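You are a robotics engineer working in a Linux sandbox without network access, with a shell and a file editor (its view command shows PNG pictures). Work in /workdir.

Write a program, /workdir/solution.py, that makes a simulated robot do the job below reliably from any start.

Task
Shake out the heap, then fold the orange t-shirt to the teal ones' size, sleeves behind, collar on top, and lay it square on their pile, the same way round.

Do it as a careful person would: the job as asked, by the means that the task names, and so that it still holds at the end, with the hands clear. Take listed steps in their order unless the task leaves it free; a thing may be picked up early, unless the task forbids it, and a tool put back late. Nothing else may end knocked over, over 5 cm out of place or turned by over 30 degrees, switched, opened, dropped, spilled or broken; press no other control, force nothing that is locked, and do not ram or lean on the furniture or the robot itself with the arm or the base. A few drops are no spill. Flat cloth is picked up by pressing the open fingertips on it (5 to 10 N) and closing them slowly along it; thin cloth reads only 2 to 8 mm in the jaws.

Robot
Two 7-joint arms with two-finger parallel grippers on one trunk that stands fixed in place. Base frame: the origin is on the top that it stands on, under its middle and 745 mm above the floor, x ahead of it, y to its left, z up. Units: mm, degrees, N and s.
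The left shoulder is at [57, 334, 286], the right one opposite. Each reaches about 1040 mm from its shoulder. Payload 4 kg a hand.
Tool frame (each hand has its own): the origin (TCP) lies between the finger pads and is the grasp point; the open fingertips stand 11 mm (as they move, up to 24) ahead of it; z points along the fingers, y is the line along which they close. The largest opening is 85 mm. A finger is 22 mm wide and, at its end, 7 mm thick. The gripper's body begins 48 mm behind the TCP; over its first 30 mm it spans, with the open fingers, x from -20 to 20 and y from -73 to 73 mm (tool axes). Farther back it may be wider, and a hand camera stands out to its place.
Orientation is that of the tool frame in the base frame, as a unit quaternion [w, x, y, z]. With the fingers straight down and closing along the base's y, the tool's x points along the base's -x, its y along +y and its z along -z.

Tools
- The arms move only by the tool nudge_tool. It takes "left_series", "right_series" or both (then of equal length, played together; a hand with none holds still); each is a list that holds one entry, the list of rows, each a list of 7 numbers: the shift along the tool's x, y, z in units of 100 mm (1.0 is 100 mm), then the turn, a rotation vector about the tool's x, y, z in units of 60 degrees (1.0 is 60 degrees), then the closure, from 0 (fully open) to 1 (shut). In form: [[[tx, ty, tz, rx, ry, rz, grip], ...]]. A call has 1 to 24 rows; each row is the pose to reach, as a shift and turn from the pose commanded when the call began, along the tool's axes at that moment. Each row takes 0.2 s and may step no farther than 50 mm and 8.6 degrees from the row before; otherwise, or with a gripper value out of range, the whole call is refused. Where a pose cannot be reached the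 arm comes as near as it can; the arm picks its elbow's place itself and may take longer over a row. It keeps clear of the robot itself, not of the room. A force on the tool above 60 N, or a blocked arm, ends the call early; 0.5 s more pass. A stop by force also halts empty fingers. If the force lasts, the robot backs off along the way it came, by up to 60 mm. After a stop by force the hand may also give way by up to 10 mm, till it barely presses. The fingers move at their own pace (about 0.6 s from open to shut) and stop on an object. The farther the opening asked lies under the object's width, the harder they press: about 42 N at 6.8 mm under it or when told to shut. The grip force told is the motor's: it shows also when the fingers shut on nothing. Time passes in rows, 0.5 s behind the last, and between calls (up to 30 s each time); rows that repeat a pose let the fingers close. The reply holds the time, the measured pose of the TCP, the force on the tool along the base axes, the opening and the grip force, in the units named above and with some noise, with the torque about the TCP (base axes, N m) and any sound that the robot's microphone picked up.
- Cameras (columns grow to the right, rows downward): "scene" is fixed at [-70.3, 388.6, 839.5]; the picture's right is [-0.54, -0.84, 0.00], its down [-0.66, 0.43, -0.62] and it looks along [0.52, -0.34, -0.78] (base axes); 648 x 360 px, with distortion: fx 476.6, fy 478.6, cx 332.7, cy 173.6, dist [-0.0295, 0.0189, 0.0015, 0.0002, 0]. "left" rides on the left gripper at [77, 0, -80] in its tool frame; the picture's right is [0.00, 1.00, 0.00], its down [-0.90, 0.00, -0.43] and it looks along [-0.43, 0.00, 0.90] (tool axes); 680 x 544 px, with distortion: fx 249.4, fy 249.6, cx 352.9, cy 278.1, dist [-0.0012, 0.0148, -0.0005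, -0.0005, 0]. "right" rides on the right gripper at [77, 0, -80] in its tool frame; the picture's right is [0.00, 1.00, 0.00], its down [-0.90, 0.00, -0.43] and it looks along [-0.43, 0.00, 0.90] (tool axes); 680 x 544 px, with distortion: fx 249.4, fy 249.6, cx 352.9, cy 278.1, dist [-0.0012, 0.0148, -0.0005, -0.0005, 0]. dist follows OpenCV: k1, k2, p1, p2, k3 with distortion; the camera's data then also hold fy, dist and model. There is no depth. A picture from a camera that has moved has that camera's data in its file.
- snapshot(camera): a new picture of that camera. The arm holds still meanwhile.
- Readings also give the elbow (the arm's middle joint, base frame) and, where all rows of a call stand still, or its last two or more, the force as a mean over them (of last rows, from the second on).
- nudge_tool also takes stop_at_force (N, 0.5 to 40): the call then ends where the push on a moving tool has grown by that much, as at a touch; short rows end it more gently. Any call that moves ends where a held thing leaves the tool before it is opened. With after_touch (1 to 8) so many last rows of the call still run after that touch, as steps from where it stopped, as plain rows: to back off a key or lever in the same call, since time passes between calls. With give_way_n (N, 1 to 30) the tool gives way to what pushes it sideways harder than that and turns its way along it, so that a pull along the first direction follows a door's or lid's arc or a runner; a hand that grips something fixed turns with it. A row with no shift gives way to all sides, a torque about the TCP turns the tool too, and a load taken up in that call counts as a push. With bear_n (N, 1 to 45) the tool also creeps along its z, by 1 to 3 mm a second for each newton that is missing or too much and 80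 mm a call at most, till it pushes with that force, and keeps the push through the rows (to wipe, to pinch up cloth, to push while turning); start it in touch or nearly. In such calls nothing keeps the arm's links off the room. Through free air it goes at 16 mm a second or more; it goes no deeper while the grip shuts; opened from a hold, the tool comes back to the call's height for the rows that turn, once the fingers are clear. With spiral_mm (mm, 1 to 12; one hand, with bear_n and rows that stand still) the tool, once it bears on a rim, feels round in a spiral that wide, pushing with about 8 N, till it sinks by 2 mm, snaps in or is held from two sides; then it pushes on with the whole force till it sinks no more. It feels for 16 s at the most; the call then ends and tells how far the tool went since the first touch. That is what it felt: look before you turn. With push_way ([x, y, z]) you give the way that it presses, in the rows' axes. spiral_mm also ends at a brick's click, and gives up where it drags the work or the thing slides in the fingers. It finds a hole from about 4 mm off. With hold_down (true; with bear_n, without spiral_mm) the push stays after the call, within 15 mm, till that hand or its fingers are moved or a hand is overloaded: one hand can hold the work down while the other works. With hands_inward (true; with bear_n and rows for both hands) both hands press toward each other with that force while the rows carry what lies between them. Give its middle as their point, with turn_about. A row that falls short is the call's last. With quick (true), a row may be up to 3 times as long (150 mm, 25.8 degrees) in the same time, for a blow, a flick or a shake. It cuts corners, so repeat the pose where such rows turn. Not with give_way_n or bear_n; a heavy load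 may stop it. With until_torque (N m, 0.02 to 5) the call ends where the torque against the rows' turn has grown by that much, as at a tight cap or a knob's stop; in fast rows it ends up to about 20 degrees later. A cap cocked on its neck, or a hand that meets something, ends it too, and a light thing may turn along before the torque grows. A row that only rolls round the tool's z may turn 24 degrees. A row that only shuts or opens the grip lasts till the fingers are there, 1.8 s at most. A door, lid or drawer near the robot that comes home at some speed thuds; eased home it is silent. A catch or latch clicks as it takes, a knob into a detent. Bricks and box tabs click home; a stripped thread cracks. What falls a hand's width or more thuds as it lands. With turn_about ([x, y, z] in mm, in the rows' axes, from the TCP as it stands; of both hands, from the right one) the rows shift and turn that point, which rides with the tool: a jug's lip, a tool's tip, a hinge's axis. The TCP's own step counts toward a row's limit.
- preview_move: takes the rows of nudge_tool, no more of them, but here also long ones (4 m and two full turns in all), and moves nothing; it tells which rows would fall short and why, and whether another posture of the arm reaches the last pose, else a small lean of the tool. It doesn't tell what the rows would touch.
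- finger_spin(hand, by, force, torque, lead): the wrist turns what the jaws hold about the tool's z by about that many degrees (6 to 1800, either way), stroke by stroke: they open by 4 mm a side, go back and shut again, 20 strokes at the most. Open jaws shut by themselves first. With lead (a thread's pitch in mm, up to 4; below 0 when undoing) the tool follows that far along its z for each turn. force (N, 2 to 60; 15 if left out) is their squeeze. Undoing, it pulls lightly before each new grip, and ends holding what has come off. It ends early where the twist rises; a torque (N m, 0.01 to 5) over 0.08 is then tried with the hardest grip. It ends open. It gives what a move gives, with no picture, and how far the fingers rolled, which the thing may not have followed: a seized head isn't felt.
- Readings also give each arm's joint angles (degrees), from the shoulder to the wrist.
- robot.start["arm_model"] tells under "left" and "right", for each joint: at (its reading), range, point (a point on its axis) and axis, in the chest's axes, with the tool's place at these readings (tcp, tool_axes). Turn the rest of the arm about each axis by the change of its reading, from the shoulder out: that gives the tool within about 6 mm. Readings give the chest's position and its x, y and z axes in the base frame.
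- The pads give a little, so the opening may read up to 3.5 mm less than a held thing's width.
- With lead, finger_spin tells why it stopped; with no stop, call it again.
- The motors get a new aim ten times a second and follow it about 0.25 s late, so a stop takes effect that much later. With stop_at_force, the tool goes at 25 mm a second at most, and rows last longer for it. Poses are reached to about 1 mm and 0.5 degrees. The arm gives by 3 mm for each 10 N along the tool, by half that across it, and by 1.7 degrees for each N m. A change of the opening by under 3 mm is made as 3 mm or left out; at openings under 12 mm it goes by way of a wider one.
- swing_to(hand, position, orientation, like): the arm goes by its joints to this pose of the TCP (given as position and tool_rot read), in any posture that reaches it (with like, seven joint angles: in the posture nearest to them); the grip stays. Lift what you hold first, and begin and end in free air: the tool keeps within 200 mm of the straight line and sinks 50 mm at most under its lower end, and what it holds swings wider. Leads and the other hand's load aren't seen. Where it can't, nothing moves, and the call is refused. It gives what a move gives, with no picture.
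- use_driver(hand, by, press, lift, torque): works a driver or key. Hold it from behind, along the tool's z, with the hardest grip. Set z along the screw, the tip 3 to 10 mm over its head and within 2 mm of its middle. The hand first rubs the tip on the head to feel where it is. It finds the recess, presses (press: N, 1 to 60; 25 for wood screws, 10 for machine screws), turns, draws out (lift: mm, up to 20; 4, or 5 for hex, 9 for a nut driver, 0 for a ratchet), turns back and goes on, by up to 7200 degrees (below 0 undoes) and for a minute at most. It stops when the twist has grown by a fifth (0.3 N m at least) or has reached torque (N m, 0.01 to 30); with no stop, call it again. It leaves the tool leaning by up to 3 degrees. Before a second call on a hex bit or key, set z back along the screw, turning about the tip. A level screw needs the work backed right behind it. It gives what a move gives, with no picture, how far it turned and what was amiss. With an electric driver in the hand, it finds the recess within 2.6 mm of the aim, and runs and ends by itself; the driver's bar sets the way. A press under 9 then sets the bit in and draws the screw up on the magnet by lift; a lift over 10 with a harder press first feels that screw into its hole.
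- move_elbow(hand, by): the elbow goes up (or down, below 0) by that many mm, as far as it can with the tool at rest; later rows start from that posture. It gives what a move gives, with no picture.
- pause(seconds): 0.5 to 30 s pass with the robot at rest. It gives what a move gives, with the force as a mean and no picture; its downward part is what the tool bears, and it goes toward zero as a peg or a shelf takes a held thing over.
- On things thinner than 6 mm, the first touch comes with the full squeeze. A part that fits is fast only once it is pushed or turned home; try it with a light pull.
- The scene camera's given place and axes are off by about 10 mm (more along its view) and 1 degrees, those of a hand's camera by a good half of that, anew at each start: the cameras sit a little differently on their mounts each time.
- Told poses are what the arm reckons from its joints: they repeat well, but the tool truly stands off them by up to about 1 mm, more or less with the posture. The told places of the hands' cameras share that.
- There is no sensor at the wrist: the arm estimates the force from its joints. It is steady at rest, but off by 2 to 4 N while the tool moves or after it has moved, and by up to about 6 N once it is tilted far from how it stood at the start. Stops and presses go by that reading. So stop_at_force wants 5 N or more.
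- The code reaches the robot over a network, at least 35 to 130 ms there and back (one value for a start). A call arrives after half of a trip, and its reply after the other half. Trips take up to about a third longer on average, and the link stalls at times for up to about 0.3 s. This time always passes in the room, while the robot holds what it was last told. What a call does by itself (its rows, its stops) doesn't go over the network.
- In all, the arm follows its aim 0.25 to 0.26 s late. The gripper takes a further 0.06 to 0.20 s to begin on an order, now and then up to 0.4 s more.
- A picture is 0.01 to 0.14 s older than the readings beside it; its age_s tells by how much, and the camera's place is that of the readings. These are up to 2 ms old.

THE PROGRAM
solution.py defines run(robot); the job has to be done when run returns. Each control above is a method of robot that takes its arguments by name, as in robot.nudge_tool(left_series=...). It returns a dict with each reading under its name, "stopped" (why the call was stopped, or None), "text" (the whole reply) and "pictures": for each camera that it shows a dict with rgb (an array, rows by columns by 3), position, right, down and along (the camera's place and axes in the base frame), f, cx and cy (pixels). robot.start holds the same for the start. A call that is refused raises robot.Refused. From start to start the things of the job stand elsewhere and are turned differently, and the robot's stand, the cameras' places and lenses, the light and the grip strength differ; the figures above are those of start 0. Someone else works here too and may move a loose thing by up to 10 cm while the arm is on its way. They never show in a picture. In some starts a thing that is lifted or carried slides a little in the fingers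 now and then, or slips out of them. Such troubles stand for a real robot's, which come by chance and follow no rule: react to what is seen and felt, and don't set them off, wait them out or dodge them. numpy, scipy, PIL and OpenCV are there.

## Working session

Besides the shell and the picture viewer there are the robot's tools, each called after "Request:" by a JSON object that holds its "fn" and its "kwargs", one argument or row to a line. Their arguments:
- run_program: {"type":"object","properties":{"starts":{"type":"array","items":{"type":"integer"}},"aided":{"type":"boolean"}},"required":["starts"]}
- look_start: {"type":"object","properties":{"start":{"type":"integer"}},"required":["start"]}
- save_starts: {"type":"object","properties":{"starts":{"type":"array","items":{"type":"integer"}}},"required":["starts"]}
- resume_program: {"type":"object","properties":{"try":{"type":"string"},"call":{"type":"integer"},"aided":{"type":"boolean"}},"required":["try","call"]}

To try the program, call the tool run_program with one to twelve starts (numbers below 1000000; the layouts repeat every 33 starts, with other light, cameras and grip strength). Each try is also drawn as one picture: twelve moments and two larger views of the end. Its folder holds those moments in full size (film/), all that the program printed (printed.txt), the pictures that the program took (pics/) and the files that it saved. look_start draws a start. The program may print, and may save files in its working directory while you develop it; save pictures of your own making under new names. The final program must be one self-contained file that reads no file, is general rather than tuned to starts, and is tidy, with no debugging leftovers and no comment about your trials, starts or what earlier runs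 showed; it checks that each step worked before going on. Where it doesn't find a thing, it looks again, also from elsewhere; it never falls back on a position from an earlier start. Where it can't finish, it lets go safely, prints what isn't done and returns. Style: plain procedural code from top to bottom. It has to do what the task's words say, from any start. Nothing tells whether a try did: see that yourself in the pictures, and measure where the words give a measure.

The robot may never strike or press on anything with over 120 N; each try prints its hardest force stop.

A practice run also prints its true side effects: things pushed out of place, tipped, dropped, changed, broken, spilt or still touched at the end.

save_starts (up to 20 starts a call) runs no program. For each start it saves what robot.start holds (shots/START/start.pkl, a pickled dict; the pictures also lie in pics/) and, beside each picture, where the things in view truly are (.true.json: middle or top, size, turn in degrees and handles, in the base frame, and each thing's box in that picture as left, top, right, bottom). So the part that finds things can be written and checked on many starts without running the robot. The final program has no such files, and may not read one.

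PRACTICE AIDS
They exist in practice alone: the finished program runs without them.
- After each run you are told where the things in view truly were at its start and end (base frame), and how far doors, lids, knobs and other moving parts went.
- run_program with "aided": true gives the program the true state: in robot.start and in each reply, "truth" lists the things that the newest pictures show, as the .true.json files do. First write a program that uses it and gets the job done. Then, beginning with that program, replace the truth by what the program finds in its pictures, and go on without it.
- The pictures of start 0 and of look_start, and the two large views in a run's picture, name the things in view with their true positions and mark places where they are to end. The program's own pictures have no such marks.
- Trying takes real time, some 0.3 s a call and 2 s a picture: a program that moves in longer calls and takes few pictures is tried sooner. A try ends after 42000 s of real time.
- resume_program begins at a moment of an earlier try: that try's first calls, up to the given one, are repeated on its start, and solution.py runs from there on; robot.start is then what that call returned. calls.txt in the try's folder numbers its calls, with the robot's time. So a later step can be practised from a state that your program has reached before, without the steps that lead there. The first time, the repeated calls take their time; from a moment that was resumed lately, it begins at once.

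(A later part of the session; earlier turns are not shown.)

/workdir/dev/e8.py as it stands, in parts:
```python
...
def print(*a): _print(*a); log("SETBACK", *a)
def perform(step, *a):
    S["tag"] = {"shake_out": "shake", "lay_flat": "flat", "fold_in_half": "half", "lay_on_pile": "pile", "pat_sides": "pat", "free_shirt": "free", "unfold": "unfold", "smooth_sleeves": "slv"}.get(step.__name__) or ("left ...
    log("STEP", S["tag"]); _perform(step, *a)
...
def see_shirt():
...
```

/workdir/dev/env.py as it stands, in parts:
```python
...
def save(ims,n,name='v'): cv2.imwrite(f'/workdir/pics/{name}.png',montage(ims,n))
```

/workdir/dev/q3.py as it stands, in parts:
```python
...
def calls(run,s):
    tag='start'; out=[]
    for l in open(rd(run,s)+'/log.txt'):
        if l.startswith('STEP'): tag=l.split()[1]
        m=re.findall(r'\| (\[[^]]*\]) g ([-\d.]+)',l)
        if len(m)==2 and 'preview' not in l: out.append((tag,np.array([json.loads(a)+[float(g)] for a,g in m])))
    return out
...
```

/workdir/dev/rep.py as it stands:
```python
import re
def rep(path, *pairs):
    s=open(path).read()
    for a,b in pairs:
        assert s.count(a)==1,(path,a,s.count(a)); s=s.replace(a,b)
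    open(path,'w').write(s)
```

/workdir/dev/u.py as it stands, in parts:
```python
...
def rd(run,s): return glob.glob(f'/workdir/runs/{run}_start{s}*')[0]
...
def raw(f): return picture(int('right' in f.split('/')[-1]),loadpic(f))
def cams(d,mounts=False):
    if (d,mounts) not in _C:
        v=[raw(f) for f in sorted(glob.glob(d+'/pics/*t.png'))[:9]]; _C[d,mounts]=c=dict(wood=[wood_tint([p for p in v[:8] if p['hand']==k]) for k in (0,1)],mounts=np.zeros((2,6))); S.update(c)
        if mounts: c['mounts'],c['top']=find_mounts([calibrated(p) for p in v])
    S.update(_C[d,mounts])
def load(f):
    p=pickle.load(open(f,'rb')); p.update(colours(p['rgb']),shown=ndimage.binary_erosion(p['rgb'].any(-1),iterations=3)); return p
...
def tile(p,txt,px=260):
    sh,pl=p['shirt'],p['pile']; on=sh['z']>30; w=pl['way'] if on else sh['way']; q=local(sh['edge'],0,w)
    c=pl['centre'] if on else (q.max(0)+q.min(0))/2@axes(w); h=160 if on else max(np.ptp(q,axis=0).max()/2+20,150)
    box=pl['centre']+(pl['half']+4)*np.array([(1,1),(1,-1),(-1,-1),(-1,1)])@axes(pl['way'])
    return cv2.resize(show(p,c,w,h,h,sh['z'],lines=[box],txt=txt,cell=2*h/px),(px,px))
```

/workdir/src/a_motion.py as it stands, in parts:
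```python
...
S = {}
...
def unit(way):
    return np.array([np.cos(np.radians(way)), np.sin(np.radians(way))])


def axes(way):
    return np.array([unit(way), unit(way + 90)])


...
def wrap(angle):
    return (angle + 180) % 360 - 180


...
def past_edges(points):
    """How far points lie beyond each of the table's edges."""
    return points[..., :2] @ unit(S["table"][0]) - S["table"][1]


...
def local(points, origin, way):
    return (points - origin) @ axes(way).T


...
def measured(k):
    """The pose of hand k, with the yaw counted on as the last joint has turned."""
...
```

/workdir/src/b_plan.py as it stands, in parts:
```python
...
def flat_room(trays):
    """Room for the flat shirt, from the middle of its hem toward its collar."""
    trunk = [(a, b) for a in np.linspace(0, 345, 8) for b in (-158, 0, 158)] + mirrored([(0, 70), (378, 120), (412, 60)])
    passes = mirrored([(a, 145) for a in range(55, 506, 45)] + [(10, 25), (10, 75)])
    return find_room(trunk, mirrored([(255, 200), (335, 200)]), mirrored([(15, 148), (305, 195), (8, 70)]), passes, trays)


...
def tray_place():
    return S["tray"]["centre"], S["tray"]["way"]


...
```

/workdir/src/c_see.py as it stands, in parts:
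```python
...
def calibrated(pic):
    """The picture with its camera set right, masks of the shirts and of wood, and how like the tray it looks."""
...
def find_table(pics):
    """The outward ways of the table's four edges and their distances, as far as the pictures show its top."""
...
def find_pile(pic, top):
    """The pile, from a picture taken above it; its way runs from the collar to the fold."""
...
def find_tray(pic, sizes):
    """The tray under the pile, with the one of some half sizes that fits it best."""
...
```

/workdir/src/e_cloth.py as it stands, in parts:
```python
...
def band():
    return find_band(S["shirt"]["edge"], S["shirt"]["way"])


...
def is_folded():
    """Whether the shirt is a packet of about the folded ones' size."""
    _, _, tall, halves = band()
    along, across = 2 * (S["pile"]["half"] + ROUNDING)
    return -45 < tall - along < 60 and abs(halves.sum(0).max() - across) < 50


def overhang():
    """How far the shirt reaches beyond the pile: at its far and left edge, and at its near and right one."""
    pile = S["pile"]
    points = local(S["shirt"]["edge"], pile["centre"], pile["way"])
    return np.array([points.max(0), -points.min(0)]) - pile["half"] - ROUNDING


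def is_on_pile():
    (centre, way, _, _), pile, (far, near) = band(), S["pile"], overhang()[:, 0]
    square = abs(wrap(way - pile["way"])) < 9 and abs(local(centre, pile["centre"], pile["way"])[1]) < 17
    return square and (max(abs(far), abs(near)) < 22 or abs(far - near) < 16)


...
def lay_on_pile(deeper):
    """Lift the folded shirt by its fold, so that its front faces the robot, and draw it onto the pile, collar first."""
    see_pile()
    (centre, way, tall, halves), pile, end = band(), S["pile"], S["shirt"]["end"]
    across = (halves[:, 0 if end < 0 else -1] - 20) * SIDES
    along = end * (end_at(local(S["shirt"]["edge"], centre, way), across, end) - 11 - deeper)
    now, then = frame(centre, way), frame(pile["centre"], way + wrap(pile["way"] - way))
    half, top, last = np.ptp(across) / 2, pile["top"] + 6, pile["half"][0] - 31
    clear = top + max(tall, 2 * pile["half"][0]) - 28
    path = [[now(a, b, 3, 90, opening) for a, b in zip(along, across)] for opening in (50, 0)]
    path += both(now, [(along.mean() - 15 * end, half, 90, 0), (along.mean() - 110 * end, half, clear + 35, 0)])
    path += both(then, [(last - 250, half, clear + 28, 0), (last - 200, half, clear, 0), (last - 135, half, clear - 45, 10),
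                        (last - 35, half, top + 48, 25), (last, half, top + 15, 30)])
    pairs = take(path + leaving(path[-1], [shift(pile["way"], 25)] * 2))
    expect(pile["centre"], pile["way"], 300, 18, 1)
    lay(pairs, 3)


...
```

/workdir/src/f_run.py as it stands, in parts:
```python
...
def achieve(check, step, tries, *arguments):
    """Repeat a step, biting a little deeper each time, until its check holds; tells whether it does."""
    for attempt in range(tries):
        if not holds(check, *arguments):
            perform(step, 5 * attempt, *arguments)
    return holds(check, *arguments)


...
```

View /workdir/pics/v.png

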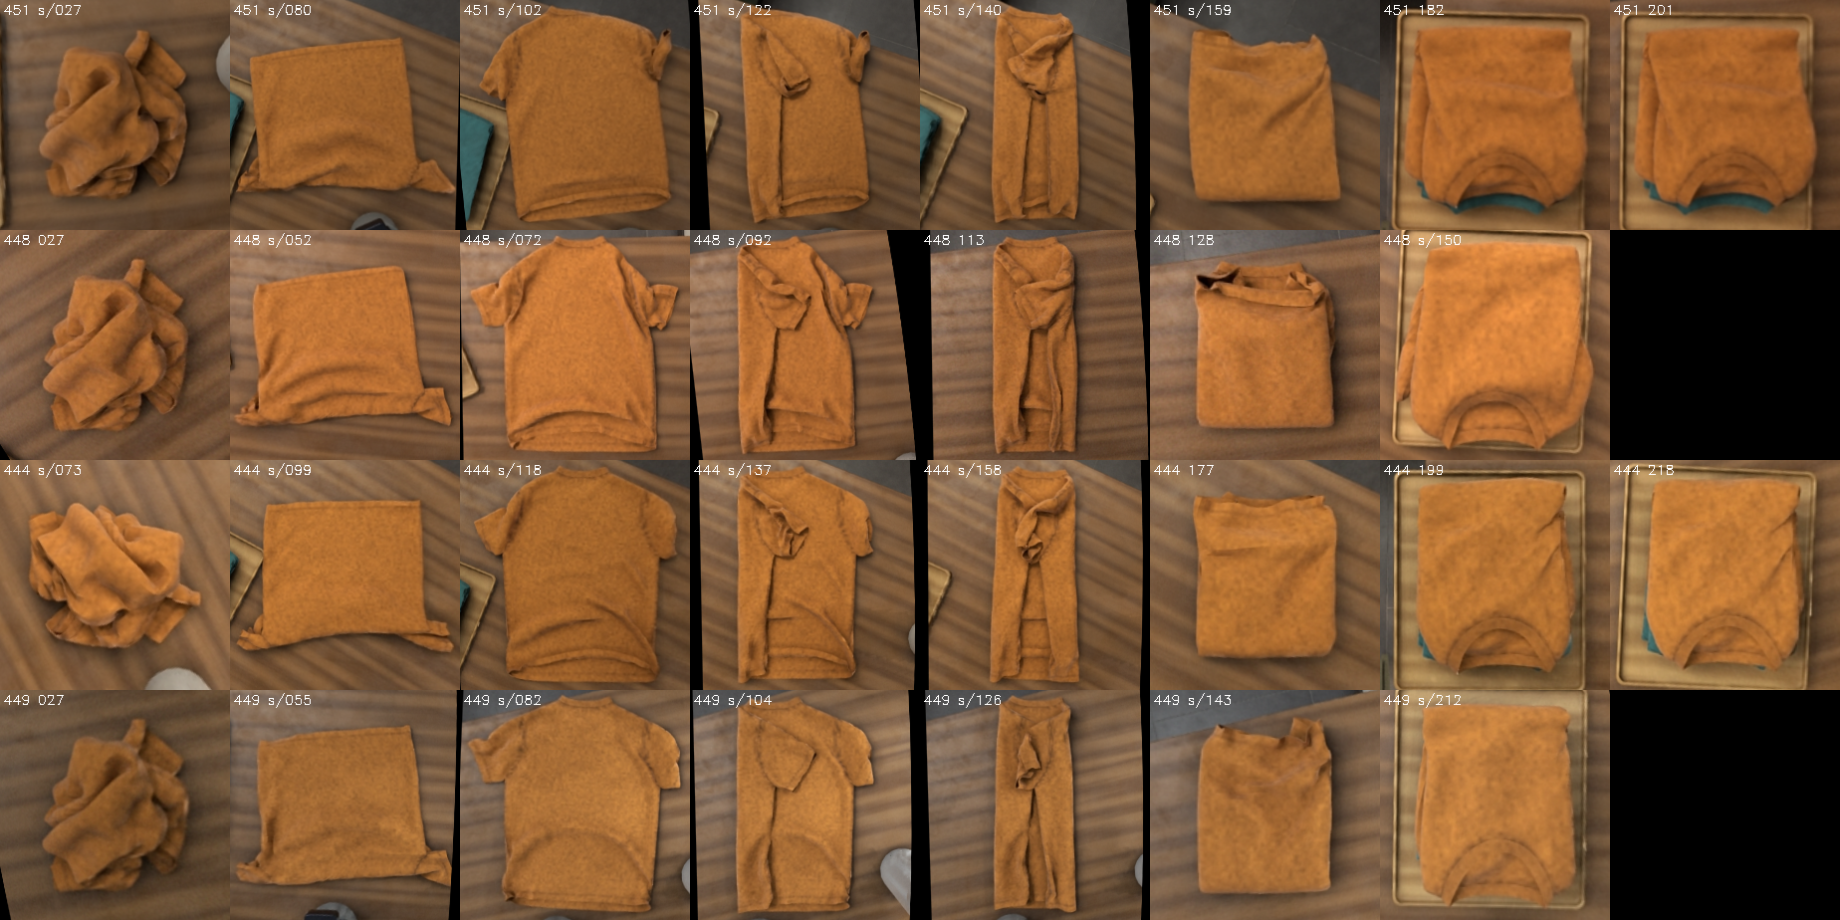

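```bash
cd /workdir; cat dev/g2.py; cat dev/g3.py; cat dev/res.py; ls dev/stages | wc -l; cat dev/mk2.sh; cat dev/e8.py; cat dev/hook.py; cat dev/x25.py
```

```text
# gathers stage views (flat,left,right,half,pile,last) of dev and clean runs into dev/stages/RUN_start.pkl
import os
exec(open('/workdir/dev/u.py').read())
os.makedirs('/workdir/dev/stages',exist_ok=True)
def slim(p): return {k:p[k] for k in ('rgb','lens','place','axes')}
def gather(d):
    out={}; ks=sorted(glob.glob(d+'/keep*.pkl'))
    if ks:
        for f in ks:
            p=pickle.load(open(f,'rb')); t=p['tag']
            if t=='pile' and 'pile' in out or t=='pat': t='last'
            if t=='shake' and 'half' in out: break
            out[t]=dict(slim(p),shirt=p['shirt'],pile=p['pile'])
        return out
    s=d.split('start')[1]; cams(d,True); fs=sorted(glob.glob(d+'/pics/*t.png')); top=S['top']; S['shirt']={}
    P=pile=find_pile(calibrated(raw(fs[8])),top); way=L[str(int(s)%33)]['a']*0.6; pl=lambda:{k:v for k,v in pile.items() if k!='pic'}
    for f in fs[9:]:
        if json.load(open(f[:-3]+'json'))['position'][2]<330: continue
        v=calibrated(raw(f))
        if v['teal'].sum()>12000 and 'pile' not in out:
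            try:
                q=find_pile(v,top)
                if np.abs(q['half']-P['half']).max()<5 and length(q['centre']-v['place'][:2])<150: pile=dict(P,centre=q['centre'],way=P['way']+wrap(2*(q['way']-P['way']))/2); continue
            except Setback: pass
        if v['orange'].sum()<9000: continue
        e=outline(v,v['orange'],8); c,w,h=rectangle(e); cov=area(e)/area(P['edge'])
        if length(c-v['place'][:2])>190: continue
        if length(outline(v,v['orange'],top+18).mean(0)-pile['centre'])<30: t,z=('last' if 'pile' in out else 'pile'),top+18
        elif 'pile' in out: continue
        elif cov>3.2 and 'left' not in out and h[1]>175 and h[0]>195: t,z='flat',5
        elif 'flat' not in out: t,z=('shake' if cov>1.7 else 'heap'),5
        elif h[0]>180: t,z=('left' if h[1]>125 else 'right'),7
        else: t,z='half',15
        w=way+(w-way+45)%90-45 if z<30 else pile['way']
        if t=='last' and v['place'][2]>=424: continue
        out[t]=dict(slim(v),shirt=dict(edge=outline(v,v['orange'],z),way=w,z=z,centre=c),pile=pl())
    return out
for run in sys.argv[1:]:
    for d in sorted(glob.glob(f'/workdir/runs/{run}_start*')):
        o=gather(d); pickle.dump(o,open('/workdir/dev/stages/'+d.split('/')[-1]+'.pkl','wb')); print(d[-12:],list(o))
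# usage: RUNS... [-n N] ; table of stage measures sorted by collar offset, and picture of the extremes
exec(open('/workdir/dev/u.py').read())
runs=[a for a in sys.argv[1:] if a[0]!='-']; R=[]
for f in sorted(glob.glob('/workdir/dev/stages/*.pkl')):
    if f.split('/')[-1][:3] not in runs: continue
    o=pickle.load(open(f,'rb'))
    if 'pile' not in o: continue
    r=dict(name=f[-7:-4],o=o)
    def use(t): S['shirt']=o[t]['shirt']; S['pile']=o[t]['pile']; return o[t]['shirt']['edge']
    e=use('flat'); hem,way,tall,p=body()
    r['slv']=[p[p[:,0]>200,1].max(),-p[p[:,0]>200,1].min()]
    r['chest']=[side_at(p,205,s) for s in SIDES]; r['sh']=[side_at(p,tall-60,s) for s in SIDES]; r['cov']=coverage()
    e=use('right'); c,w,t,h=band(); r['strip']=find_collar(local(e,c,w))[0][1]; r['sw']=h.sum(0)[[0,4,8]]; r['sway']=w
    q=local(e,c,w); r['hem']=np.diff(end_at(q,[60,-60],-1))[0]
    e=use('half'); c2,w2,t2,h2=band(); q=local(e,c2,w2); r['hang']=wrap(w2-w); r['fold']=np.diff(end_at(q,[60,-60],-1))[0]; r['hw']=h2.sum(0)[[0,4,8]]; r['hl']=t2
    e=use('pile'); pl=S['pile']; c3,w3,t3,h3=band(); q=local(e,pl['centre'],pl['way'])
    r['col']=-find_collar(local(e,pl['centre'],pl['way']+180))[0][1]; r['ang']=wrap(w3-pl['way']); r['pw']=h3.sum(0)[[8,4,0]]; r['pl']=t3; r['over']=overhang().T.ravel(); r['pfold']=np.diff(end_at(q,[60,-60],1))[0]
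    r['turn']=wrap(pl['way']-w2)
    R.append(r)
R.sort(key=lambda r:r['col']); I=lambda v:' '.join('%3.0f'%x for x in np.ravel(v))
print('name col ang| sleeve  chest   shoulder| strip hem widths| half ang fold len widths| turn pfold len widths over')
for r in R: print(r['name'],I([r['col'],r['ang']]),'|',I(r['slv']),I(r['chest']),I(r['sh']),'|',I([r['strip'],r['hem']]),I(r['sw']),'|',I([r['hang'],r['fold'],r['hl']]),I(r['hw']),'|',I([r['turn'],r['pfold'],r['pl']]),I(r['pw']),I(r['over']))
y=np.array([r['col'] for r in R])
for n,f in dict(slv=lambda r:r['slv'][0]-r['slv'][1],chest=lambda r:r['chest'][0]-r['chest'][1],sh=lambda r:r['sh'][0]-r['sh'][1],strip=lambda r:r['strip'],hem=lambda r:r['hem'],hang=lambda r:r['hang'],fold=lambda r:r['fold'],turn=lambda r:r['turn'],pfold=lambda r:r['pfold'],ang=lambda r:r['ang']).items():
    x=np.array([f(r) for r in R],float); print(n,'%.2f'%np.corrcoef(x,y)[0,1],end='; ')
print('mean %.1f sd %.1f'%(y.mean(),y.std()))
px=200; ims=[]; pick=R[:5]+R[-4:]
for t in ('flat','right','half','pile'):
    for r in pick:
        p=r['o'][t]; ims.append(tile(p,r['name']+' %.0f'%r['col'],px))
save(ims,len(pick))
# usage: RUN:start:keepidx ... -> dev/state.py (get_bearings override for resume; picks the state by the hands' place)
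import os
exec(open('/workdir/dev/u.py').read())
import re
def lit(v):
    if isinstance(v,np.ndarray): return 'np.array(%s)'%np.round(v.astype(float),4).tolist()
    if isinstance(v,dict): return '{'+','.join('%r:%s'%(k,lit(x)) for k,x in v.items())+'}'
    if isinstance(v,(list,tuple)): return '['+','.join(map(lit,v))+']'
    return repr(v.item() if hasattr(v,'item') else v)
out=[]
for a in sys.argv[1:]:
    run_,s,i=a.split(':'); c=f'/workdir/dev/st_{run_}_{s}_{i}.txt'
    if not os.path.exists(c):
        d=rd(run_,s); cams(d,True); fs=sorted(glob.glob(d+'/pics/*t.png'))
        p=load(keeps(run_,s)[int(i)]); views=[calibrated(raw(f)) for f in fs[:9]]
        st=dict(wood=S['wood'],mounts=S['mounts'],table=find_table(views),pile=p['pile'],shirt=p['shirt'],doubt=False,tag=p['tag'],name=s,ncall=p['n'])
        S['pile']=p0=find_pile(views[-1],p['pile']['top']); t=find_tray(views[-1],[np.array([143.5,124])])
        st['tray']=dict(t,centre=p['pile']['centre']+local(t['centre'],p0['centre'],p0['way'])@axes(p['pile']['way']),way=t['way']+p['pile']['way']-p0['way'])
        st['model']=pickle.load(open(f'/workdir/shots/{int(s)%33}/start.pkl','rb'))['arm_model']
        ls=[l for l in open(d+'/log.txt') if re.match(r'\d+ \w+ t=',l) and int(l.split()[0])<=p['n']]
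        st['key']=[eval(x)[:3] for x in re.findall(r'\| (\[[^]]*\])',ls[-1])]
        open(c,'w').write(lit(st))
    out.append(open(c).read()); st=eval(out[-1]); print(a,st['tag'],'call',st['ncall'])
open('/workdir/dev/state.py','w').write('''
def get_bearings(robot):
    S.update(min([%s], key=lambda st: np.abs(np.array(st["key"]) - [robot.start[h + "_position"] for h in HANDS] + (0, 0, 24)).sum()), robot=robot, now=robot.start, start=0)
    S["aim"] = np.array([measured(k) for k in (0, 1)]); S["room"] = flat_room([tray_place()])[0][1:]
    see_shirt()
'''%','.join(out))
56
#!/bin/sh
# usage: mk2.sh extra files (relative to /workdir)
cd /workdir; cat src/a_motion.py dev/hook.py src/b_plan.py src/c_see.py src/d_steps.py src/e_cloth.py src/f_run.py "$@" > solution.py; python3 -m py_compile solution.py && wc solution.py

_flaw = flaw
_perform, _see_shirt, _slide, _setdown, _print = perform, see_shirt, slide_tray, set_down, print
def print(*a): _print(*a); log("SETBACK", *a)
def perform(step, *a):
    S["tag"] = {"shake_out": "shake", "lay_flat": "flat", "fold_in_half": "half", "lay_on_pile": "pile", "pat_sides": "pat", "free_shirt": "free", "unfold": "unfold", "smooth_sleeves": "slv"}.get(step.__name__) or ("left" if a[1] > 0 else "right")
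    log("STEP", S["tag"]); _perform(step, *a)
def slide_tray(*a):
    log("STEP", "tray"); log("REP tray", S["tray"]["centre"].round(), round(S["tray"]["way"]), "to", a[0].round(), round(a[1])); _slide(*a)
def see_shirt():
    _see_shirt(); tag = S.get("tag", "heap"); sh = S["shirt"]; keep(sh["pic"]); out = [tag, "t %.0f cov %.2f" % (S["now"]["time"], coverage())]
    try:
        if tag == "heap": out += [S["pile"]["half"].round(), S["pile"]["top"], S["table"][1]]
        if tag == "shake": c = hem_corners(); out += ["hem %.0f edge %.0f" % (length(c[0] - c[1]), past_edges(sh["edge"]).max())]
        if tag in ("flat", "slv", "left", "right"):
            hem, way, tall, p = body({"left": 1, "right": -1}.get(tag, 0))
            out += ["tall %.0f edge %.0f" % (tall, past_edges(sh["edge"]).max())] + [side_at(p, np.linspace(40, tall - 45, 5), s).round().tolist() for s in SIDES]
        if tag == "flat": out += ["hem", (-end_at(p, [135, 0, -135], -1)).round().tolist()]
        if tag in ("half", "pile", "pat"):
            c, way, tall, h = band(); out += ["tall %.0f" % tall, h.sum(0)[::2].round().tolist()]
        if tag in ("pile", "pat"):
            out += ["beyond", overhang().T.round().tolist(), round(wrap(way - S["pile"]["way"]), 1), is_on_pile(), collar_shows(), "collar", find_collar(local(sh["edge"], c, way + 180))[0].round().tolist(), (_flaw() or "")[:34]]
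    except Setback as e: out += [e]
    log("REP", *out)
_run = run
def run(robot):
    try: _run(robot)
    except Exception as e:
        import traceback; log("CRASH", traceback.format_exc()); _print("CRASH", repr(e)[:150])

import time as _t, json as _j
_T0=_t.time(); _call=call; _LOG=open("log.txt","w")
def log(*a):
    _LOG.write(" ".join(map(str,a))+"\n"); _LOG.flush()
def call(name,**kw):
    try: r=_call(name,**kw)
    except Exception as e:
        log("REFUSED",name,e); raise
    S["n"]=S.get("n",0)+1
    if r.get("truth"):
        S.setdefault("truth",{})
        for t in r["truth"]:
            n=t["name"].split()[0]
            if n!="folded" or t["centre"][2]>25: S["truth"][n]=t
    ex=[l for l in r["text"].split("\n") if not l.startswith(("time","left_","right_","chest","left joints","right joints"))]
    if name=="preview_move": log(S["n"],name,r["text"][:400].replace("\n"," | ")); return r
    if name=="snapshot":
        log(S["n"],name,kw["camera"],"TRUTH",_j.dumps(r.get("truth"))); return r
    n=S["now"]
    log(S["n"],name,"t=%.1f real %.0f"%(n["time"],_t.time()-_T0),*[f'| {np.round(measured(k)[:6]).astype(int).tolist()} g {n[h+"_finger_gap"]} F {np.round(n[h+"_wrist_force"]).astype(int).tolist()} sw {swivel(k):.0f} j {np.round(n[h+"_joint angles"]).astype(int).tolist()}' for k,h in enumerate(HANDS)],*(["!!",ex] if ex else []))
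    return r
def swivel(k):
    reach = behind(measured(k), TIP + HAND) - SHOULDERS[k]
    a, b = np.cross(reach, reading(k, "elbow") - SHOULDERS[k]), np.cross(reach, [0, 0, 1])
    return np.degrees(np.arctan2(length(np.cross(a, b)), a @ b))
import pickle as _p
def keep(pic):
    S["kept"]=S.get("kept",0)+1
    _p.dump(dict({k:pic[k] for k in ("rgb","lens","place","axes")},truth=S.get("truth"),n=S["n"],pile={k:v for k,v in S["pile"].items() if k!="pic"},shirt={k:v for k,v in S["shirt"].items() if k!="pic"},tag=S.get("tag","heap")),open("keep%02d.pkl"%S["kept"],"wb"))
_ec=elbows_clear
def elbows_clear(keys):
    ok=_ec(keys)
    if not ok: log("ELBOW",np.round(np.array(keys)[-1]).tolist())
    return ok
def film(name):
    for cam in ("scene", "left", "right"):
        cv2.imwrite(f"x_{S.setdefault('nf', 0):02d}_{name}_{cam}.png", call("snapshot", camera=cam)["pictures"][cam]["rgb"][..., ::-1])
    S["nf"] += 1
def lay(pairs, halt=0):
    film("pinched")
    if halt:
        track(pairs[:halt - 1]); film("lifted")
        track(np.linspace(S["aim"], pairs[halt - 1], 4)[1:3]); film("over")
        track(pairs[halt - 1:halt]); film("halt")
        track(pairs[halt:halt + 2]); film("touch"); halt += 2
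    else:
        track(pairs[:3]); film("top"); halt = 3
    track(pairs[halt:-2]); film("end")
    track([[alter(q, (0, 0, up), opening=gone[6]) for q, gone in zip(S["aim"], pairs[-2])] for up in (1.5, 3)]); film("open")
    track(pairs[-2:-1]); film("stroke")
    track(np.linspace(pairs[-2], pairs[-1], 4)[1:2]); film("rise")
    track(pairs[-1:])
def do_job(robot):
    get_bearings(robot)
    perform(fold_in_half if S["name"] == "297" else lay_on_pile, 0)
```

```bash
cd /workdir; python3 dev/g2.py 036 >/dev/null 2>&1; cat > dev/g6.py <<'P'
# usage: RUNS ; packet length on the table and on the pile
exec(open('/workdir/dev/u.py').read())
R=[]
for f in sorted(glob.glob('/workdir/dev/stages/*.pkl')):
    if f.split('/')[-1][:3] not in sys.argv[1:]: continue
    o=pickle.load(open(f,'rb'))
    if not all(t in o for t in ('pile','half','right')): continue
    def use(t): S['shirt']=o[t]['shirt']; S['pile']=o[t]['pile']; return o[t]['shirt']['edge']
    s=int(f.split('start')[1][:-4]); d=rd(f.split('/')[-1][:3],s)
    try:
        cams(d,False); S['table']=find_table([calibrated(raw(x)) for x in sorted(glob.glob(d+'/pics/*t.png'))[:9]])
    except Exception: S['table']=None
    use('right'); c,w,t,h=band(); dr=past_edges(c+t/2*unit(w)).max() if S['table'] else np.nan
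    use('half'); c2,w2,t2,h2=band()
    use('pile'); pl=S['pile']; c3,w3,t3,h3=band(); ov=overhang()[:,0]
    R.append((t3-t2,s,s%33,t,dr,t2,t3,*ov,pl['top'],pl['half'][0],wrap(pl['way']-w2),*pl['centre'],*c2))
print('grow start lay strip droop half pile far near top halfpile turn pilexy packetxy')
for r in sorted(R): print(' '.join('%4.0f'%x for x in r))
P
python3 dev/g6.py 024 029 030 034 036
```

```text
grow start lay strip droop half pile far near top halfpile turn pilexy packetxy
 -23  451   22  446   15  228  204   -5  -21   39  109  -25  351  257  412  -98
  -3  364    1  447   -5  220  218  -11   -2   39  110    3  354  255  516  -98
   1  366    3  446  -15  217  218  -11    0   40  109   -2  349  312  433  -93
   2  302    5  447  -36  218  220   -4    1   39  109  -25  351  362  412   -8
   2  442   13  445  -61  220  222   -6   -3   41  109  -13  363  406  459   -3
   3  443   14  451  -14  222  226   -4    1   39  110   13  438  312  510  -64
   4  431    2  440  -19  216  220   -3    2   41  108  -21  366  289  387 -129
   4  449   20  449  -12  226  230   -6    4   42  110   15  282  346  371 -137
   5  322   25  446   -6  216  221   -8    0   39  109  -16  399  326  432  -85
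   5  317   20  445   -9  220  225   -6    1   46  109   16  282  343  375 -145
   6  438    9  445    3  219  224   -5    1   41  110    9  321  312  423  -36
   7  430    1  439   -6  216  223   -9    2   41  110    7  353  253  510 -100
   8  319   22  435   13  217  225   -1    1   38  109  -22  346  253  406  -98
   9  315   18  442  -21  215  224    1   -9   40  110   34  311  355  395  -55
  10  394   31  451    9  218  228   -7    2   43  110    4  320  391  480   11
  10  331    1  443   -4  216  226   -8    5   42  109   12  355  254  507 -115
  11  452   23  443  -21  216  226   -2    3   41  109  -17  346  262  373 -130
  11  309   12  448  -12  221  232   -6    7   40  110   19  345  287  455  -85
  11  432    3  444  -31  212  223   -8    1   38  109  -11  345  310  424  -69
  12  447   18  448  -11  216  228   -6    2   40  110   37  311  353  402  -68
  13  441   12  442    9  211  224   -7    2   41  109   -0  306  305  474  -48
  13  330    0  440   -6  218  231    5    1   40  109   10  611  242  356  -10
  13  436    7  449  -60  211  224   -6    0   39  109  -12  363  358  403   16
  13  444   15  442  -50  210  223    3  -10   38  109  -23  354  250  397 -135
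  13  352   22  439  -10  210  224    4    2   38  109  -32  347  226  396  -67
  15  351   21  441   -2  213  228   -3    1   38  110   16  548  204  619 -147
  15  439   10  445    8  216  231    1    1   43  110    4  325  355  424  -25
  15  437    8  439  -36  216  231   -4    7   39  110    4  321  285  524  -92
  15  328   31  445   -1  215  230  -13   13   40  110    9  319  384  461    1
  16  312   15  436  -66  210  226    1   -3   40  109  -26  363  256  399 -120
  16  435    6  431  -25  212  228   -9    7   40  110   -7  372  299  443 -104
  16  305    8  445  -30  216  232   -1    5   39  109    4  322  286  539  -72
  17  391   28  443   -7  216  233   -9    8   40  110   13  388  185  505 -155
  17  314   17  440  -32  223  240   -5   17   40  110    8  450  281  434 -113
  17  376   13  451  -55  219  236   -1    6   42  110  -15  364  405  466  -22
  17  334    4  443   -8  216  233   -0    3   37  110  -19  411  315  434  -86
  18  434    5  443  -37  208  225   -1   -4   39  110  -28  350  361  417   -9
  18  343   13  444  -53  212  230   -2    2   40  110  -16  361  406  459  -13
  18  440   11  443  -30  213  231   -7    7   40  110    0  432  297  453 -105
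  19  450   21  441   -1  213  232   -8   10   39  109   16  548  202  617 -149
  19  349   19  445   -2  211  230    7   -6   41  110   22  370  296  463  -76
  19  346   16  446    4  217  236   -3    8   41  110   12  321  281  463  -98
  19  360   30  448    1  214  234    1    3   41  109   -3  379  385  474  -12
  20  344   14  441  -11  216  235   -0    6   41  110   11  439  312  506  -64
  20  365    2  446  -16  217  237    1    3   39  109  -24  374  288  398 -123
  20  429    0  441    6  211  230   -2   -2   40  109    4  608  244  367  -20
  22  433    4  444  -13  212  234    0    2   40  109  -22  384  344  413  -97
  22  446   17  436  -44  211  232   -3    6   40  110    7  452  282  435 -106
  22  370    7  442  -28  214  236   -1    1   37  111   -4  360  357  405  -26
  22  357   27  441  -19  213  235   -2    9   41  110   -6  309  339  396  -97
  22  307   10  445    6  214  236   -2    4   41  111    6  322  352  420  -26
  23  445   16  451    1  215  238    1   11   42  110    6  321  281  465  -86
  24  341   11  443  -23  209  233   -2    3   38  110    1  433  298  461 -104
  24  339    9  441  -19  216  240   -5   12   41  110   20  318  313  391  -83
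  24  336    6  439   -6  217  242    0    9   39  111   -6  374  298  461 -105
  26  387   24  446    4  212  237   -1   -3   38  111   11  388  277  521  -88
  27  356   26  445  -13  219  246   -2   17   42  110   24  322  276  456  -70
  29  448   19  439   -1  212  241   -1   10   41  109   30  371  293  463 -111
```

```bash
cd /workdir; for r in 036_start451 034_start429 034_start433 030_start365 030_start356; do echo "== $r"; tail -52 runs/$r/calls.txt | awk '{printf "%s:%s%s ", $1, $2, substr($4,1,2)}'; echo; done; cat dev/env.py | head -40
```

```text
== 036_start451
119:216.9sw 120:218.5nu 121:221.0sw 122:221.1pr 123:221.1sn 124:221.2sn 125:225.0nu 126:228.6nu 127:229.5nu 128:231.0nu 129:232.4nu 130:234.1nu 131:235.1nu 132:235.1sn 133:237.0nu 134:238.7nu 135:240.4nu 136:240.5sn 137:242.9nu 138:244.8nu 139:246.8sw 140:248.4nu 141:250.6sw 142:250.7pr 143:250.7sn 144:250.8sn 145:254.7nu 146:259.9nu 147:263.3nu 148:265.0nu 149:267.1nu 150:268.9nu 151:269.9nu 152:271.6nu 153:271.7sn 154:272.8nu 155:274.2nu 156:275.1nu 157:275.2sn 158:276.6nu 159:277.6nu 160:279.3nu 161:279.4pr 162:279.4sn 163:282.3nu 164:285.7nu 165:287.4nu 166:289.6nu 167:291.3nu 168:292.3nu 169:293.3nu 170:293.3sn 
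== 034_start429
133:234.8nu 134:236.2nu 135:236.3pr 136:236.3sn 137:236.4sn 138:240.6nu 139:245.4nu 140:247.9nu 141:249.7nu 142:251.2nu 143:253.2nu 144:254.2nu 145:255.4nu 146:255.5sn 147:257.7nu 148:259.4nu 149:261.2nu 150:261.3pr 151:261.4sn 152:266.0nu 153:267.1nu 154:268.1nu 155:269.8nu 156:269.9sn 157:272.6nu 158:274.3nu 159:276.2nu 160:276.3pr 161:276.4sn 162:281.0nu 163:282.8nu 164:284.6nu 165:286.4nu 166:286.5sn 167:287.8nu 168:289.0nu 169:289.9nu 170:290.0sn 171:292.4nu 172:293.9nu 173:295.9sw 174:298.1nu 175:298.2pr 176:298.3sn 177:300.7nu 178:303.2nu 179:304.2nu 180:305.6nu 181:306.7nu 182:307.7nu 183:308.7nu 184:308.8sn 
== 034_start433
138:244.0pr 139:244.1sn 140:244.2sn 141:247.8nu 142:253.3nu 143:255.9nu 144:257.6nu 145:259.1nu 146:260.5nu 147:261.7nu 148:263.5nu 149:263.5sn 150:265.7nu 151:266.8nu 152:268.6nu 153:268.7pr 154:268.8sn 155:273.4nu 156:274.7nu 157:275.7nu 158:277.4nu 159:277.5sn 160:279.7nu 161:280.7nu 162:281.8nu 163:281.9pr 164:281.9sn 165:286.8nu 166:288.7nu 167:289.7nu 168:291.4nu 169:291.5sn 170:293.4nu 171:294.4nu 172:295.4nu 173:295.4sn 174:297.1nu 175:299.2sw 176:300.8nu 177:302.9sw 178:304.5nu 179:304.6pr 180:304.7sn 181:307.9nu 182:310.8nu 183:312.6nu 184:314.0nu 185:315.8nu 186:318.4sw 187:320.2nu 188:321.2nu 189:321.3sn 
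== 030_start365
124:212.7nu 125:215.4sw 126:217.1nu 127:219.1sw 128:221.0sw 129:221.1pr 130:221.2sn 131:221.3sn 132:225.3nu 133:228.9nu 134:229.9nu 135:232.0nu 136:234.1nu 137:235.2nu 138:236.3nu 139:236.3sn 140:238.2nu 141:239.2nu 142:240.3nu 143:240.3sn 144:242.1nu 145:243.1nu 146:244.4nu 147:244.5pr 148:244.5sn 149:244.6sn 150:248.5nu 151:253.1nu 152:255.7nu 153:256.7nu 154:258.8nu 155:260.2nu 156:262.1nu 157:263.8nu 158:263.9sn 159:265.1nu 160:266.8nu 161:267.8nu 162:267.8sn 163:269.9nu 164:270.8nu 165:272.0nu 166:272.1pr 167:272.1sn 168:275.3nu 169:278.7nu 170:279.6nu 171:281.0nu 172:282.1nu 173:283.0nu 174:284.0nu 175:284.0sn 
== 030_start356
89:169.6sw 90:169.7sn 91:172.2nu 92:175.6sw 93:177.6nu 94:180.6sw 95:182.9nu 96:184.9sw 97:185.0pr 98:185.2sn 99:185.3sn 100:189.0nu 101:192.4nu 102:193.5nu 103:195.6nu 104:197.9nu 105:199.6nu 106:200.8nu 107:200.9sn 108:202.8nu 109:203.8nu 110:204.8nu 111:205.0sn 112:206.8nu 113:207.8nu 114:208.9nu 115:209.0pr 116:209.2sn 117:209.3sn 118:212.8nu 119:217.5nu 120:220.0nu 121:221.8nu 122:223.4nu 123:225.6nu 124:226.6nu 125:228.4nu 126:228.5sn 127:230.9nu 128:232.6nu 129:234.4nu 130:234.6pr 131:234.7sn 132:238.4nu 133:239.9nu 134:241.8sw 135:245.7sw 136:247.2nu 137:250.1sw 138:251.6nu 139:254.4sw 140:254.7sn 
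import sys,glob,time,re; sys.path.insert(0,'/workdir/dev')
from util import loadpic,montage,json,top
for _f in sorted(glob.glob('/workdir/src/*.py')): exec(compile(open(_f).read(),_f,'exec'))
L=json.load(open('/workdir/dev/layouts.json'))
def truths(d):
    T={}
    for l in open(d+'/log.txt'):
        if 'TRUTH' in l:
            for t in json.loads(l.split('TRUTH')[1]) or []:
                n=t['name'].split()[0]
                if n!='folded' or t['centre'][2]>25: T[n]=t
    return T
def pics(d): return [(int('right' in f),picture(loadpic(f))) for f in sorted(glob.glob(d+'/pics/*t.png'))]
def show(pic,c,way,al,ac,z,lines=(),dots=(),txt='',cell=2.0):
    im=np.ascontiguousarray(seen_at(pic,pic['rgb'],grid(c,way,al,ac,cell),z)[::-1,::-1,::-1])
    px=lambda P:np.round((np.array([al,ac])-(np.array(P)[...,:2]-c)@axes(way).T)[...,::-1]/cell).astype(np.int32)
    for l,col in zip(lines,[(255,255,0),(0,255,0),(255,0,255),(255,255,255)]*3): cv2.polylines(im,[px(l)],True,col,1)
    for d in dots: cv2.circle(im,tuple(px(d).tolist()),3,(255,0,0),-1)
    cv2.putText(im,txt,(3,14),0,0.45,(255,255,255),1); return im
def save(ims,n,name='v'): cv2.imwrite(f'/workdir/pics/{name}.png',montage(ims,n))
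```

```bash
cd /workdir; sed -i '/^_flaw = flaw$/d; s/, (_flaw() or "")\[:34\]\]/]/' dev/e8.py; cat > dev/res2.py <<'P'
# usage: RUN:start:call:stage ... -> dev/state.py for resuming CLEAN runs (state chosen by robot time)
exec(open('/workdir/dev/u.py').read())
def lit(v):
    if isinstance(v,np.ndarray): return 'np.array(%s)'%np.round(v.astype(float),4).tolist()
    if isinstance(v,dict): return '{'+','.join('%r:%s'%(k,lit(x)) for k,x in v.items())+'}'
    if isinstance(v,(list,tuple)): return '['+','.join(map(lit,v))+']'
    return repr(v.item() if hasattr(v,'item') else v)
out=[]
for a in sys.argv[1:]:
    run_,s,n,stage=a.split(':'); d=rd(run_,s); cams(d,True); fs=sorted(glob.glob(d+'/pics/*t.png'))
    p=pickle.load(open(f'/workdir/dev/stages/{run_}_start{s}.pkl','rb'))[stage]; views=[calibrated(raw(f)) for f in fs[:9]]
    sh=dict(p['shirt'],height=300,thickness=18 if stage=='pile' else 15,end=1 if stage=='pile' else -1)
    st=dict(wood=S['wood'],mounts=S['mounts'],table=find_table(views),pile=p['pile'],shirt=sh,doubt=False,tag=stage,name=s)
    S['pile']=p0=find_pile(views[-1],p['pile']['top']); t=find_tray(views[-1],[np.array([143.5,124])])
    st['tray']=dict(t,centre=p['pile']['centre']+local(t['centre'],p0['centre'],p0['way'])@axes(p['pile']['way']),way=t['way']+p['pile']['way']-p0['way'])
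    st['model']=pickle.load(open(f'/workdir/shots/{int(s)%33}/start.pkl','rb'))['arm_model']
    st['key']=float([l for l in open(d+'/calls.txt') if l.split()[0]==n][0].split()[1]); out.append(lit(st)); print(a,st['key'],st['pile']['centre'].round(),round(st['pile']['way']))
open('/workdir/dev/state.py','w').write('''
def get_bearings(robot):
    S.update(min([%s], key=lambda st: abs(st["key"] - robot.start["time"])), robot=robot, now=robot.start, start=0)
    S["aim"] = np.array([measured(k) for k in (0, 1)]); S["room"] = flat_room([tray_place()])[0][1:]
    see_shirt()
'''%','.join(out))
P
python3 dev/res2.py 036:451:153:pile 034:429:146:pile 034:433:149:pile 030:365:158:pile 030:356:126:pile
cat > dev/x37.py <<'P'

def do_job(robot):
    get_bearings(robot)
    perform(lay_on_pile, 0)
    for attempt in (1, 2):
        if is_folded() and not is_on_pile():
            perform(lay_on_pile, 3 * attempt)
    achieve(is_flush, pat_sides, 1)
P
python3 - <<'P'
exec(open('/workdir/dev/rep.py').read())
rep('src/e_cloth.py',('clear = top + max(tall, 2 * pile["half"][0]) - 28','clear = top + max(tall - 15, 2 * pile["half"][0]) - 28'))
P
sh dev/mk2.sh dev/state.py dev/e8.py dev/x37.py
```

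```text
036:451:153:pile 271.7 [351. 257.] -44
034:429:146:pile 255.5 [608. 244.] -40
034:433:149:pile 263.5 [384. 344.] -44
030:365:158:pile 263.9 [374. 288.] -43
030:356:126:pile 228.5 [322. 276.] 29
  1479  16987 160179 solution.py
```

Request:
{"fn": "resume_program", "kwargs": {
  "try": "036_start451",
  "call": 153
}}

```text
start 451: the program ran to its end; ended at 319 s after 38 calls; force stops 0; side effects: linen tray was pushed out of place; picture: runs/037_start451/film.png
truly, at the start (base frame, mm): orange t-shirt middle [159.0, -158.0, 31.0], its own corners (two of the hem, then the upper outer ends) [[191.0, -168.0, 8.0], [175.0, -147.0, 1.0], [165.0, -54.0, 1.0], [119.0, -254.0, 2.0]], the middle of its top edge [113.0, -145.0, 2.0], 22% lying open; folded teal t-shirt middle [371.0, 1.0, 36.0], turned 40.0 degrees; folded teal t-shirt middle [382.0, 9.0, 15.0], turned 37.0 degrees; linen tray middle [376.0, 3.0, 6.0], turned 39.0 degrees
truly, at the end (base frame, mm): orange t-shirt middle [344.0, 257.0, 59.0], its own corners (two of the hem, then the upper outer ends) [[225.0, 281.0, 73.0], [294.0, 373.0, 62.0], [326.0, 235.0, 56.0], [304.0, 298.0, 58.0]], the middle of its top edge [275.0, 327.0, 54.0], 30% lying open; folded teal t-shirt middle [345.0, 258.0, 36.0], turned 46.0 degrees; folded teal t-shirt middle [352.0, 263.0, 15.0], turned 43.0 degrees; linen tray middle [349.0, 260.0, 6.0], turned 45.0 degrees
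```

Request:
{"fn": "resume_program", "kwargs": {
  "try": "034_start429",
  "call": 146
}}

```text
start 429: the program ran to its end; ended at 311 s after 37 calls; force stops 0; side effects: linen tray was pushed out of place; picture: runs/038_start429/film.png
truly, at the start (base frame, mm): orange t-shirt middle [182.0, 73.0, 31.0], its own corners (two of the hem, then the upper outer ends) [[212.0, 56.0, 8.0], [200.0, 80.0, 1.0], [209.0, 173.0, 1.0], [125.0, -13.0, 2.0]], the middle of its top edge [141.0, 95.0, 2.0], 21% lying open; folded teal t-shirt middle [468.0, 211.0, 36.0], turned 71.0 degrees; folded teal t-shirt middle [474.0, 220.0, 15.0], turned 69.0 degrees; linen tray middle [471.0, 215.0, 6.0], turned 70.0 degrees
truly, at the end (base frame, mm): orange t-shirt middle [602.0, 247.0, 59.0], its own corners (two of the hem, then the upper outer ends) [[478.0, 274.0, 55.0], [563.0, 376.0, 45.0], [548.0, 267.0, 60.0], [598.0, 316.0, 59.0]], the middle of its top edge [536.0, 329.0, 55.0], 27% lying open; folded teal t-shirt middle [606.0, 242.0, 36.0], turned 50.0 degrees; folded teal t-shirt middle [609.0, 248.0, 15.0], turned 47.0 degrees; linen tray middle [610.0, 245.0, 6.0], turned 48.0 degrees
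```

Request:
{"fn": "resume_program", "kwargs": {
  "try": "034_start433",
  "call": 149
}}

```text
start 433: the program ran to its end; ended at 317 s after 38 calls; force stops 0; side effects: linen tray was pushed out of place; picture: runs/039_start433/film.png
truly, at the start (base frame, mm): orange t-shirt middle [237.0, -49.0, 31.0], its own corners (two of the hem, then the upper outer ends) [[268.0, -62.0, 8.0], [254.0, -39.0, 1.0], [253.0, 54.0, 1.0], [189.0, -140.0, 2.0]], the middle of its top edge [194.0, -31.0, 2.0], 21% lying open; folded teal t-shirt middle [450.0, 133.0, 36.0], turned 35.0 degrees; folded teal t-shirt middle [461.0, 140.0, 15.0], turned 32.0 degrees; linen tray middle [455.0, 135.0, 6.0], turned 33.0 degrees
truly, at the end (base frame, mm): orange t-shirt middle [384.0, 345.0, 63.0], its own corners (two of the hem, then the upper outer ends) [[248.0, 335.0, 46.0], [354.0, 441.0, 56.0], [351.0, 336.0, 75.0], [334.0, 362.0, 74.0]], the middle of its top edge [326.0, 443.0, 48.0], 29% lying open; folded teal t-shirt middle [382.0, 345.0, 36.0], turned 46.0 degrees; folded teal t-shirt middle [388.0, 351.0, 15.0], turned 44.0 degrees; linen tray middle [386.0, 348.0, 6.0], turned 45.0 degrees
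truly, parts that move: balcony door left sash slides from 0 (shut) to 600 (open) mm: 0 at the start, 0 to 0 on the way, 0 at the end
```

```bash
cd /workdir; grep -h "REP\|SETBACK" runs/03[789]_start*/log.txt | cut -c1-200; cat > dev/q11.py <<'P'
# usage: px dirs... ; all kept views of dev runs, one row each
exec(open('/workdir/dev/u.py').read())
px=int(sys.argv[1]); rows=[[tile(load(f),d[-12:]+' '+load(f)['tag'],px) for f in sorted(glob.glob(f'/workdir/runs/{d}*/keep*.pkl'))] for d in sys.argv[2:]]
n=max(map(len,rows)); save([i for r in rows for i in r+[np.zeros((px,px,3),np.uint8)]*(n-len(r))],n)
P
python3 dev/q11.py 300 037_start451 038_start429 039_start433
```

```text
REP pile t 275 cov 0.97 tall 203 [200.0, 206.0, 198.0, 187.0, 180.0] beyond [[-5.0, -21.0], [7.0, 8.0]] 1.1 True True collar [100.0, 0.0]
REP pile t 308 cov 1.11 tall 224 [204.0, 213.0, 203.0, 191.0, 179.0] beyond [[-16.0, 6.0], [3.0, 22.0]] 3.3 True False collar [106.0, 28.0]
REP pat t 319 cov 1.11 tall 224 [201.0, 212.0, 201.0, 191.0, 179.0] beyond [[-15.0, 5.0], [3.0, 20.0]] 2.5 True False collar [107.0, 28.0]
REP pile t 260 cov 1.04 tall 230 [182.0, 212.0, 187.0, 171.0, 161.0] beyond [[-3.0, -3.0], [13.0, 17.0]] 3.8 True True collar [110.0, -22.0]
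REP pile t 296 cov 1.04 tall 224 [202.0, 199.0, 188.0, 175.0, 167.0] beyond [[-17.0, 9.0], [2.0, 14.0]] 2.4 True False collar [107.0, -28.0]
REP pat t 310 cov 1.04 tall 223 [200.0, 197.0, 187.0, 176.0, 168.0] beyond [[-16.0, 9.0], [2.0, 12.0]] 1.6 True False collar [107.0, -28.0]
REP pile t 268 cov 1.12 tall 234 [173.0, 201.0, 199.0, 193.0, 187.0] beyond [[1.0, 2.0], [5.0, 19.0]] -1.0 True True collar [116.0, -22.0]
REP pile t 304 cov 1.10 tall 218 [203.0, 213.0, 204.0, 196.0, 188.0] beyond [[-16.0, 4.0], [15.0, 11.0]] 1.2 True False collar [106.0, -34.0]
REP pat t 317 cov 1.09 tall 220 [200.0, 208.0, 204.0, 195.0, 187.0] beyond [[-16.0, 4.0], [7.0, 13.0]] 3.3 True False collar [105.0, -38.0]
```

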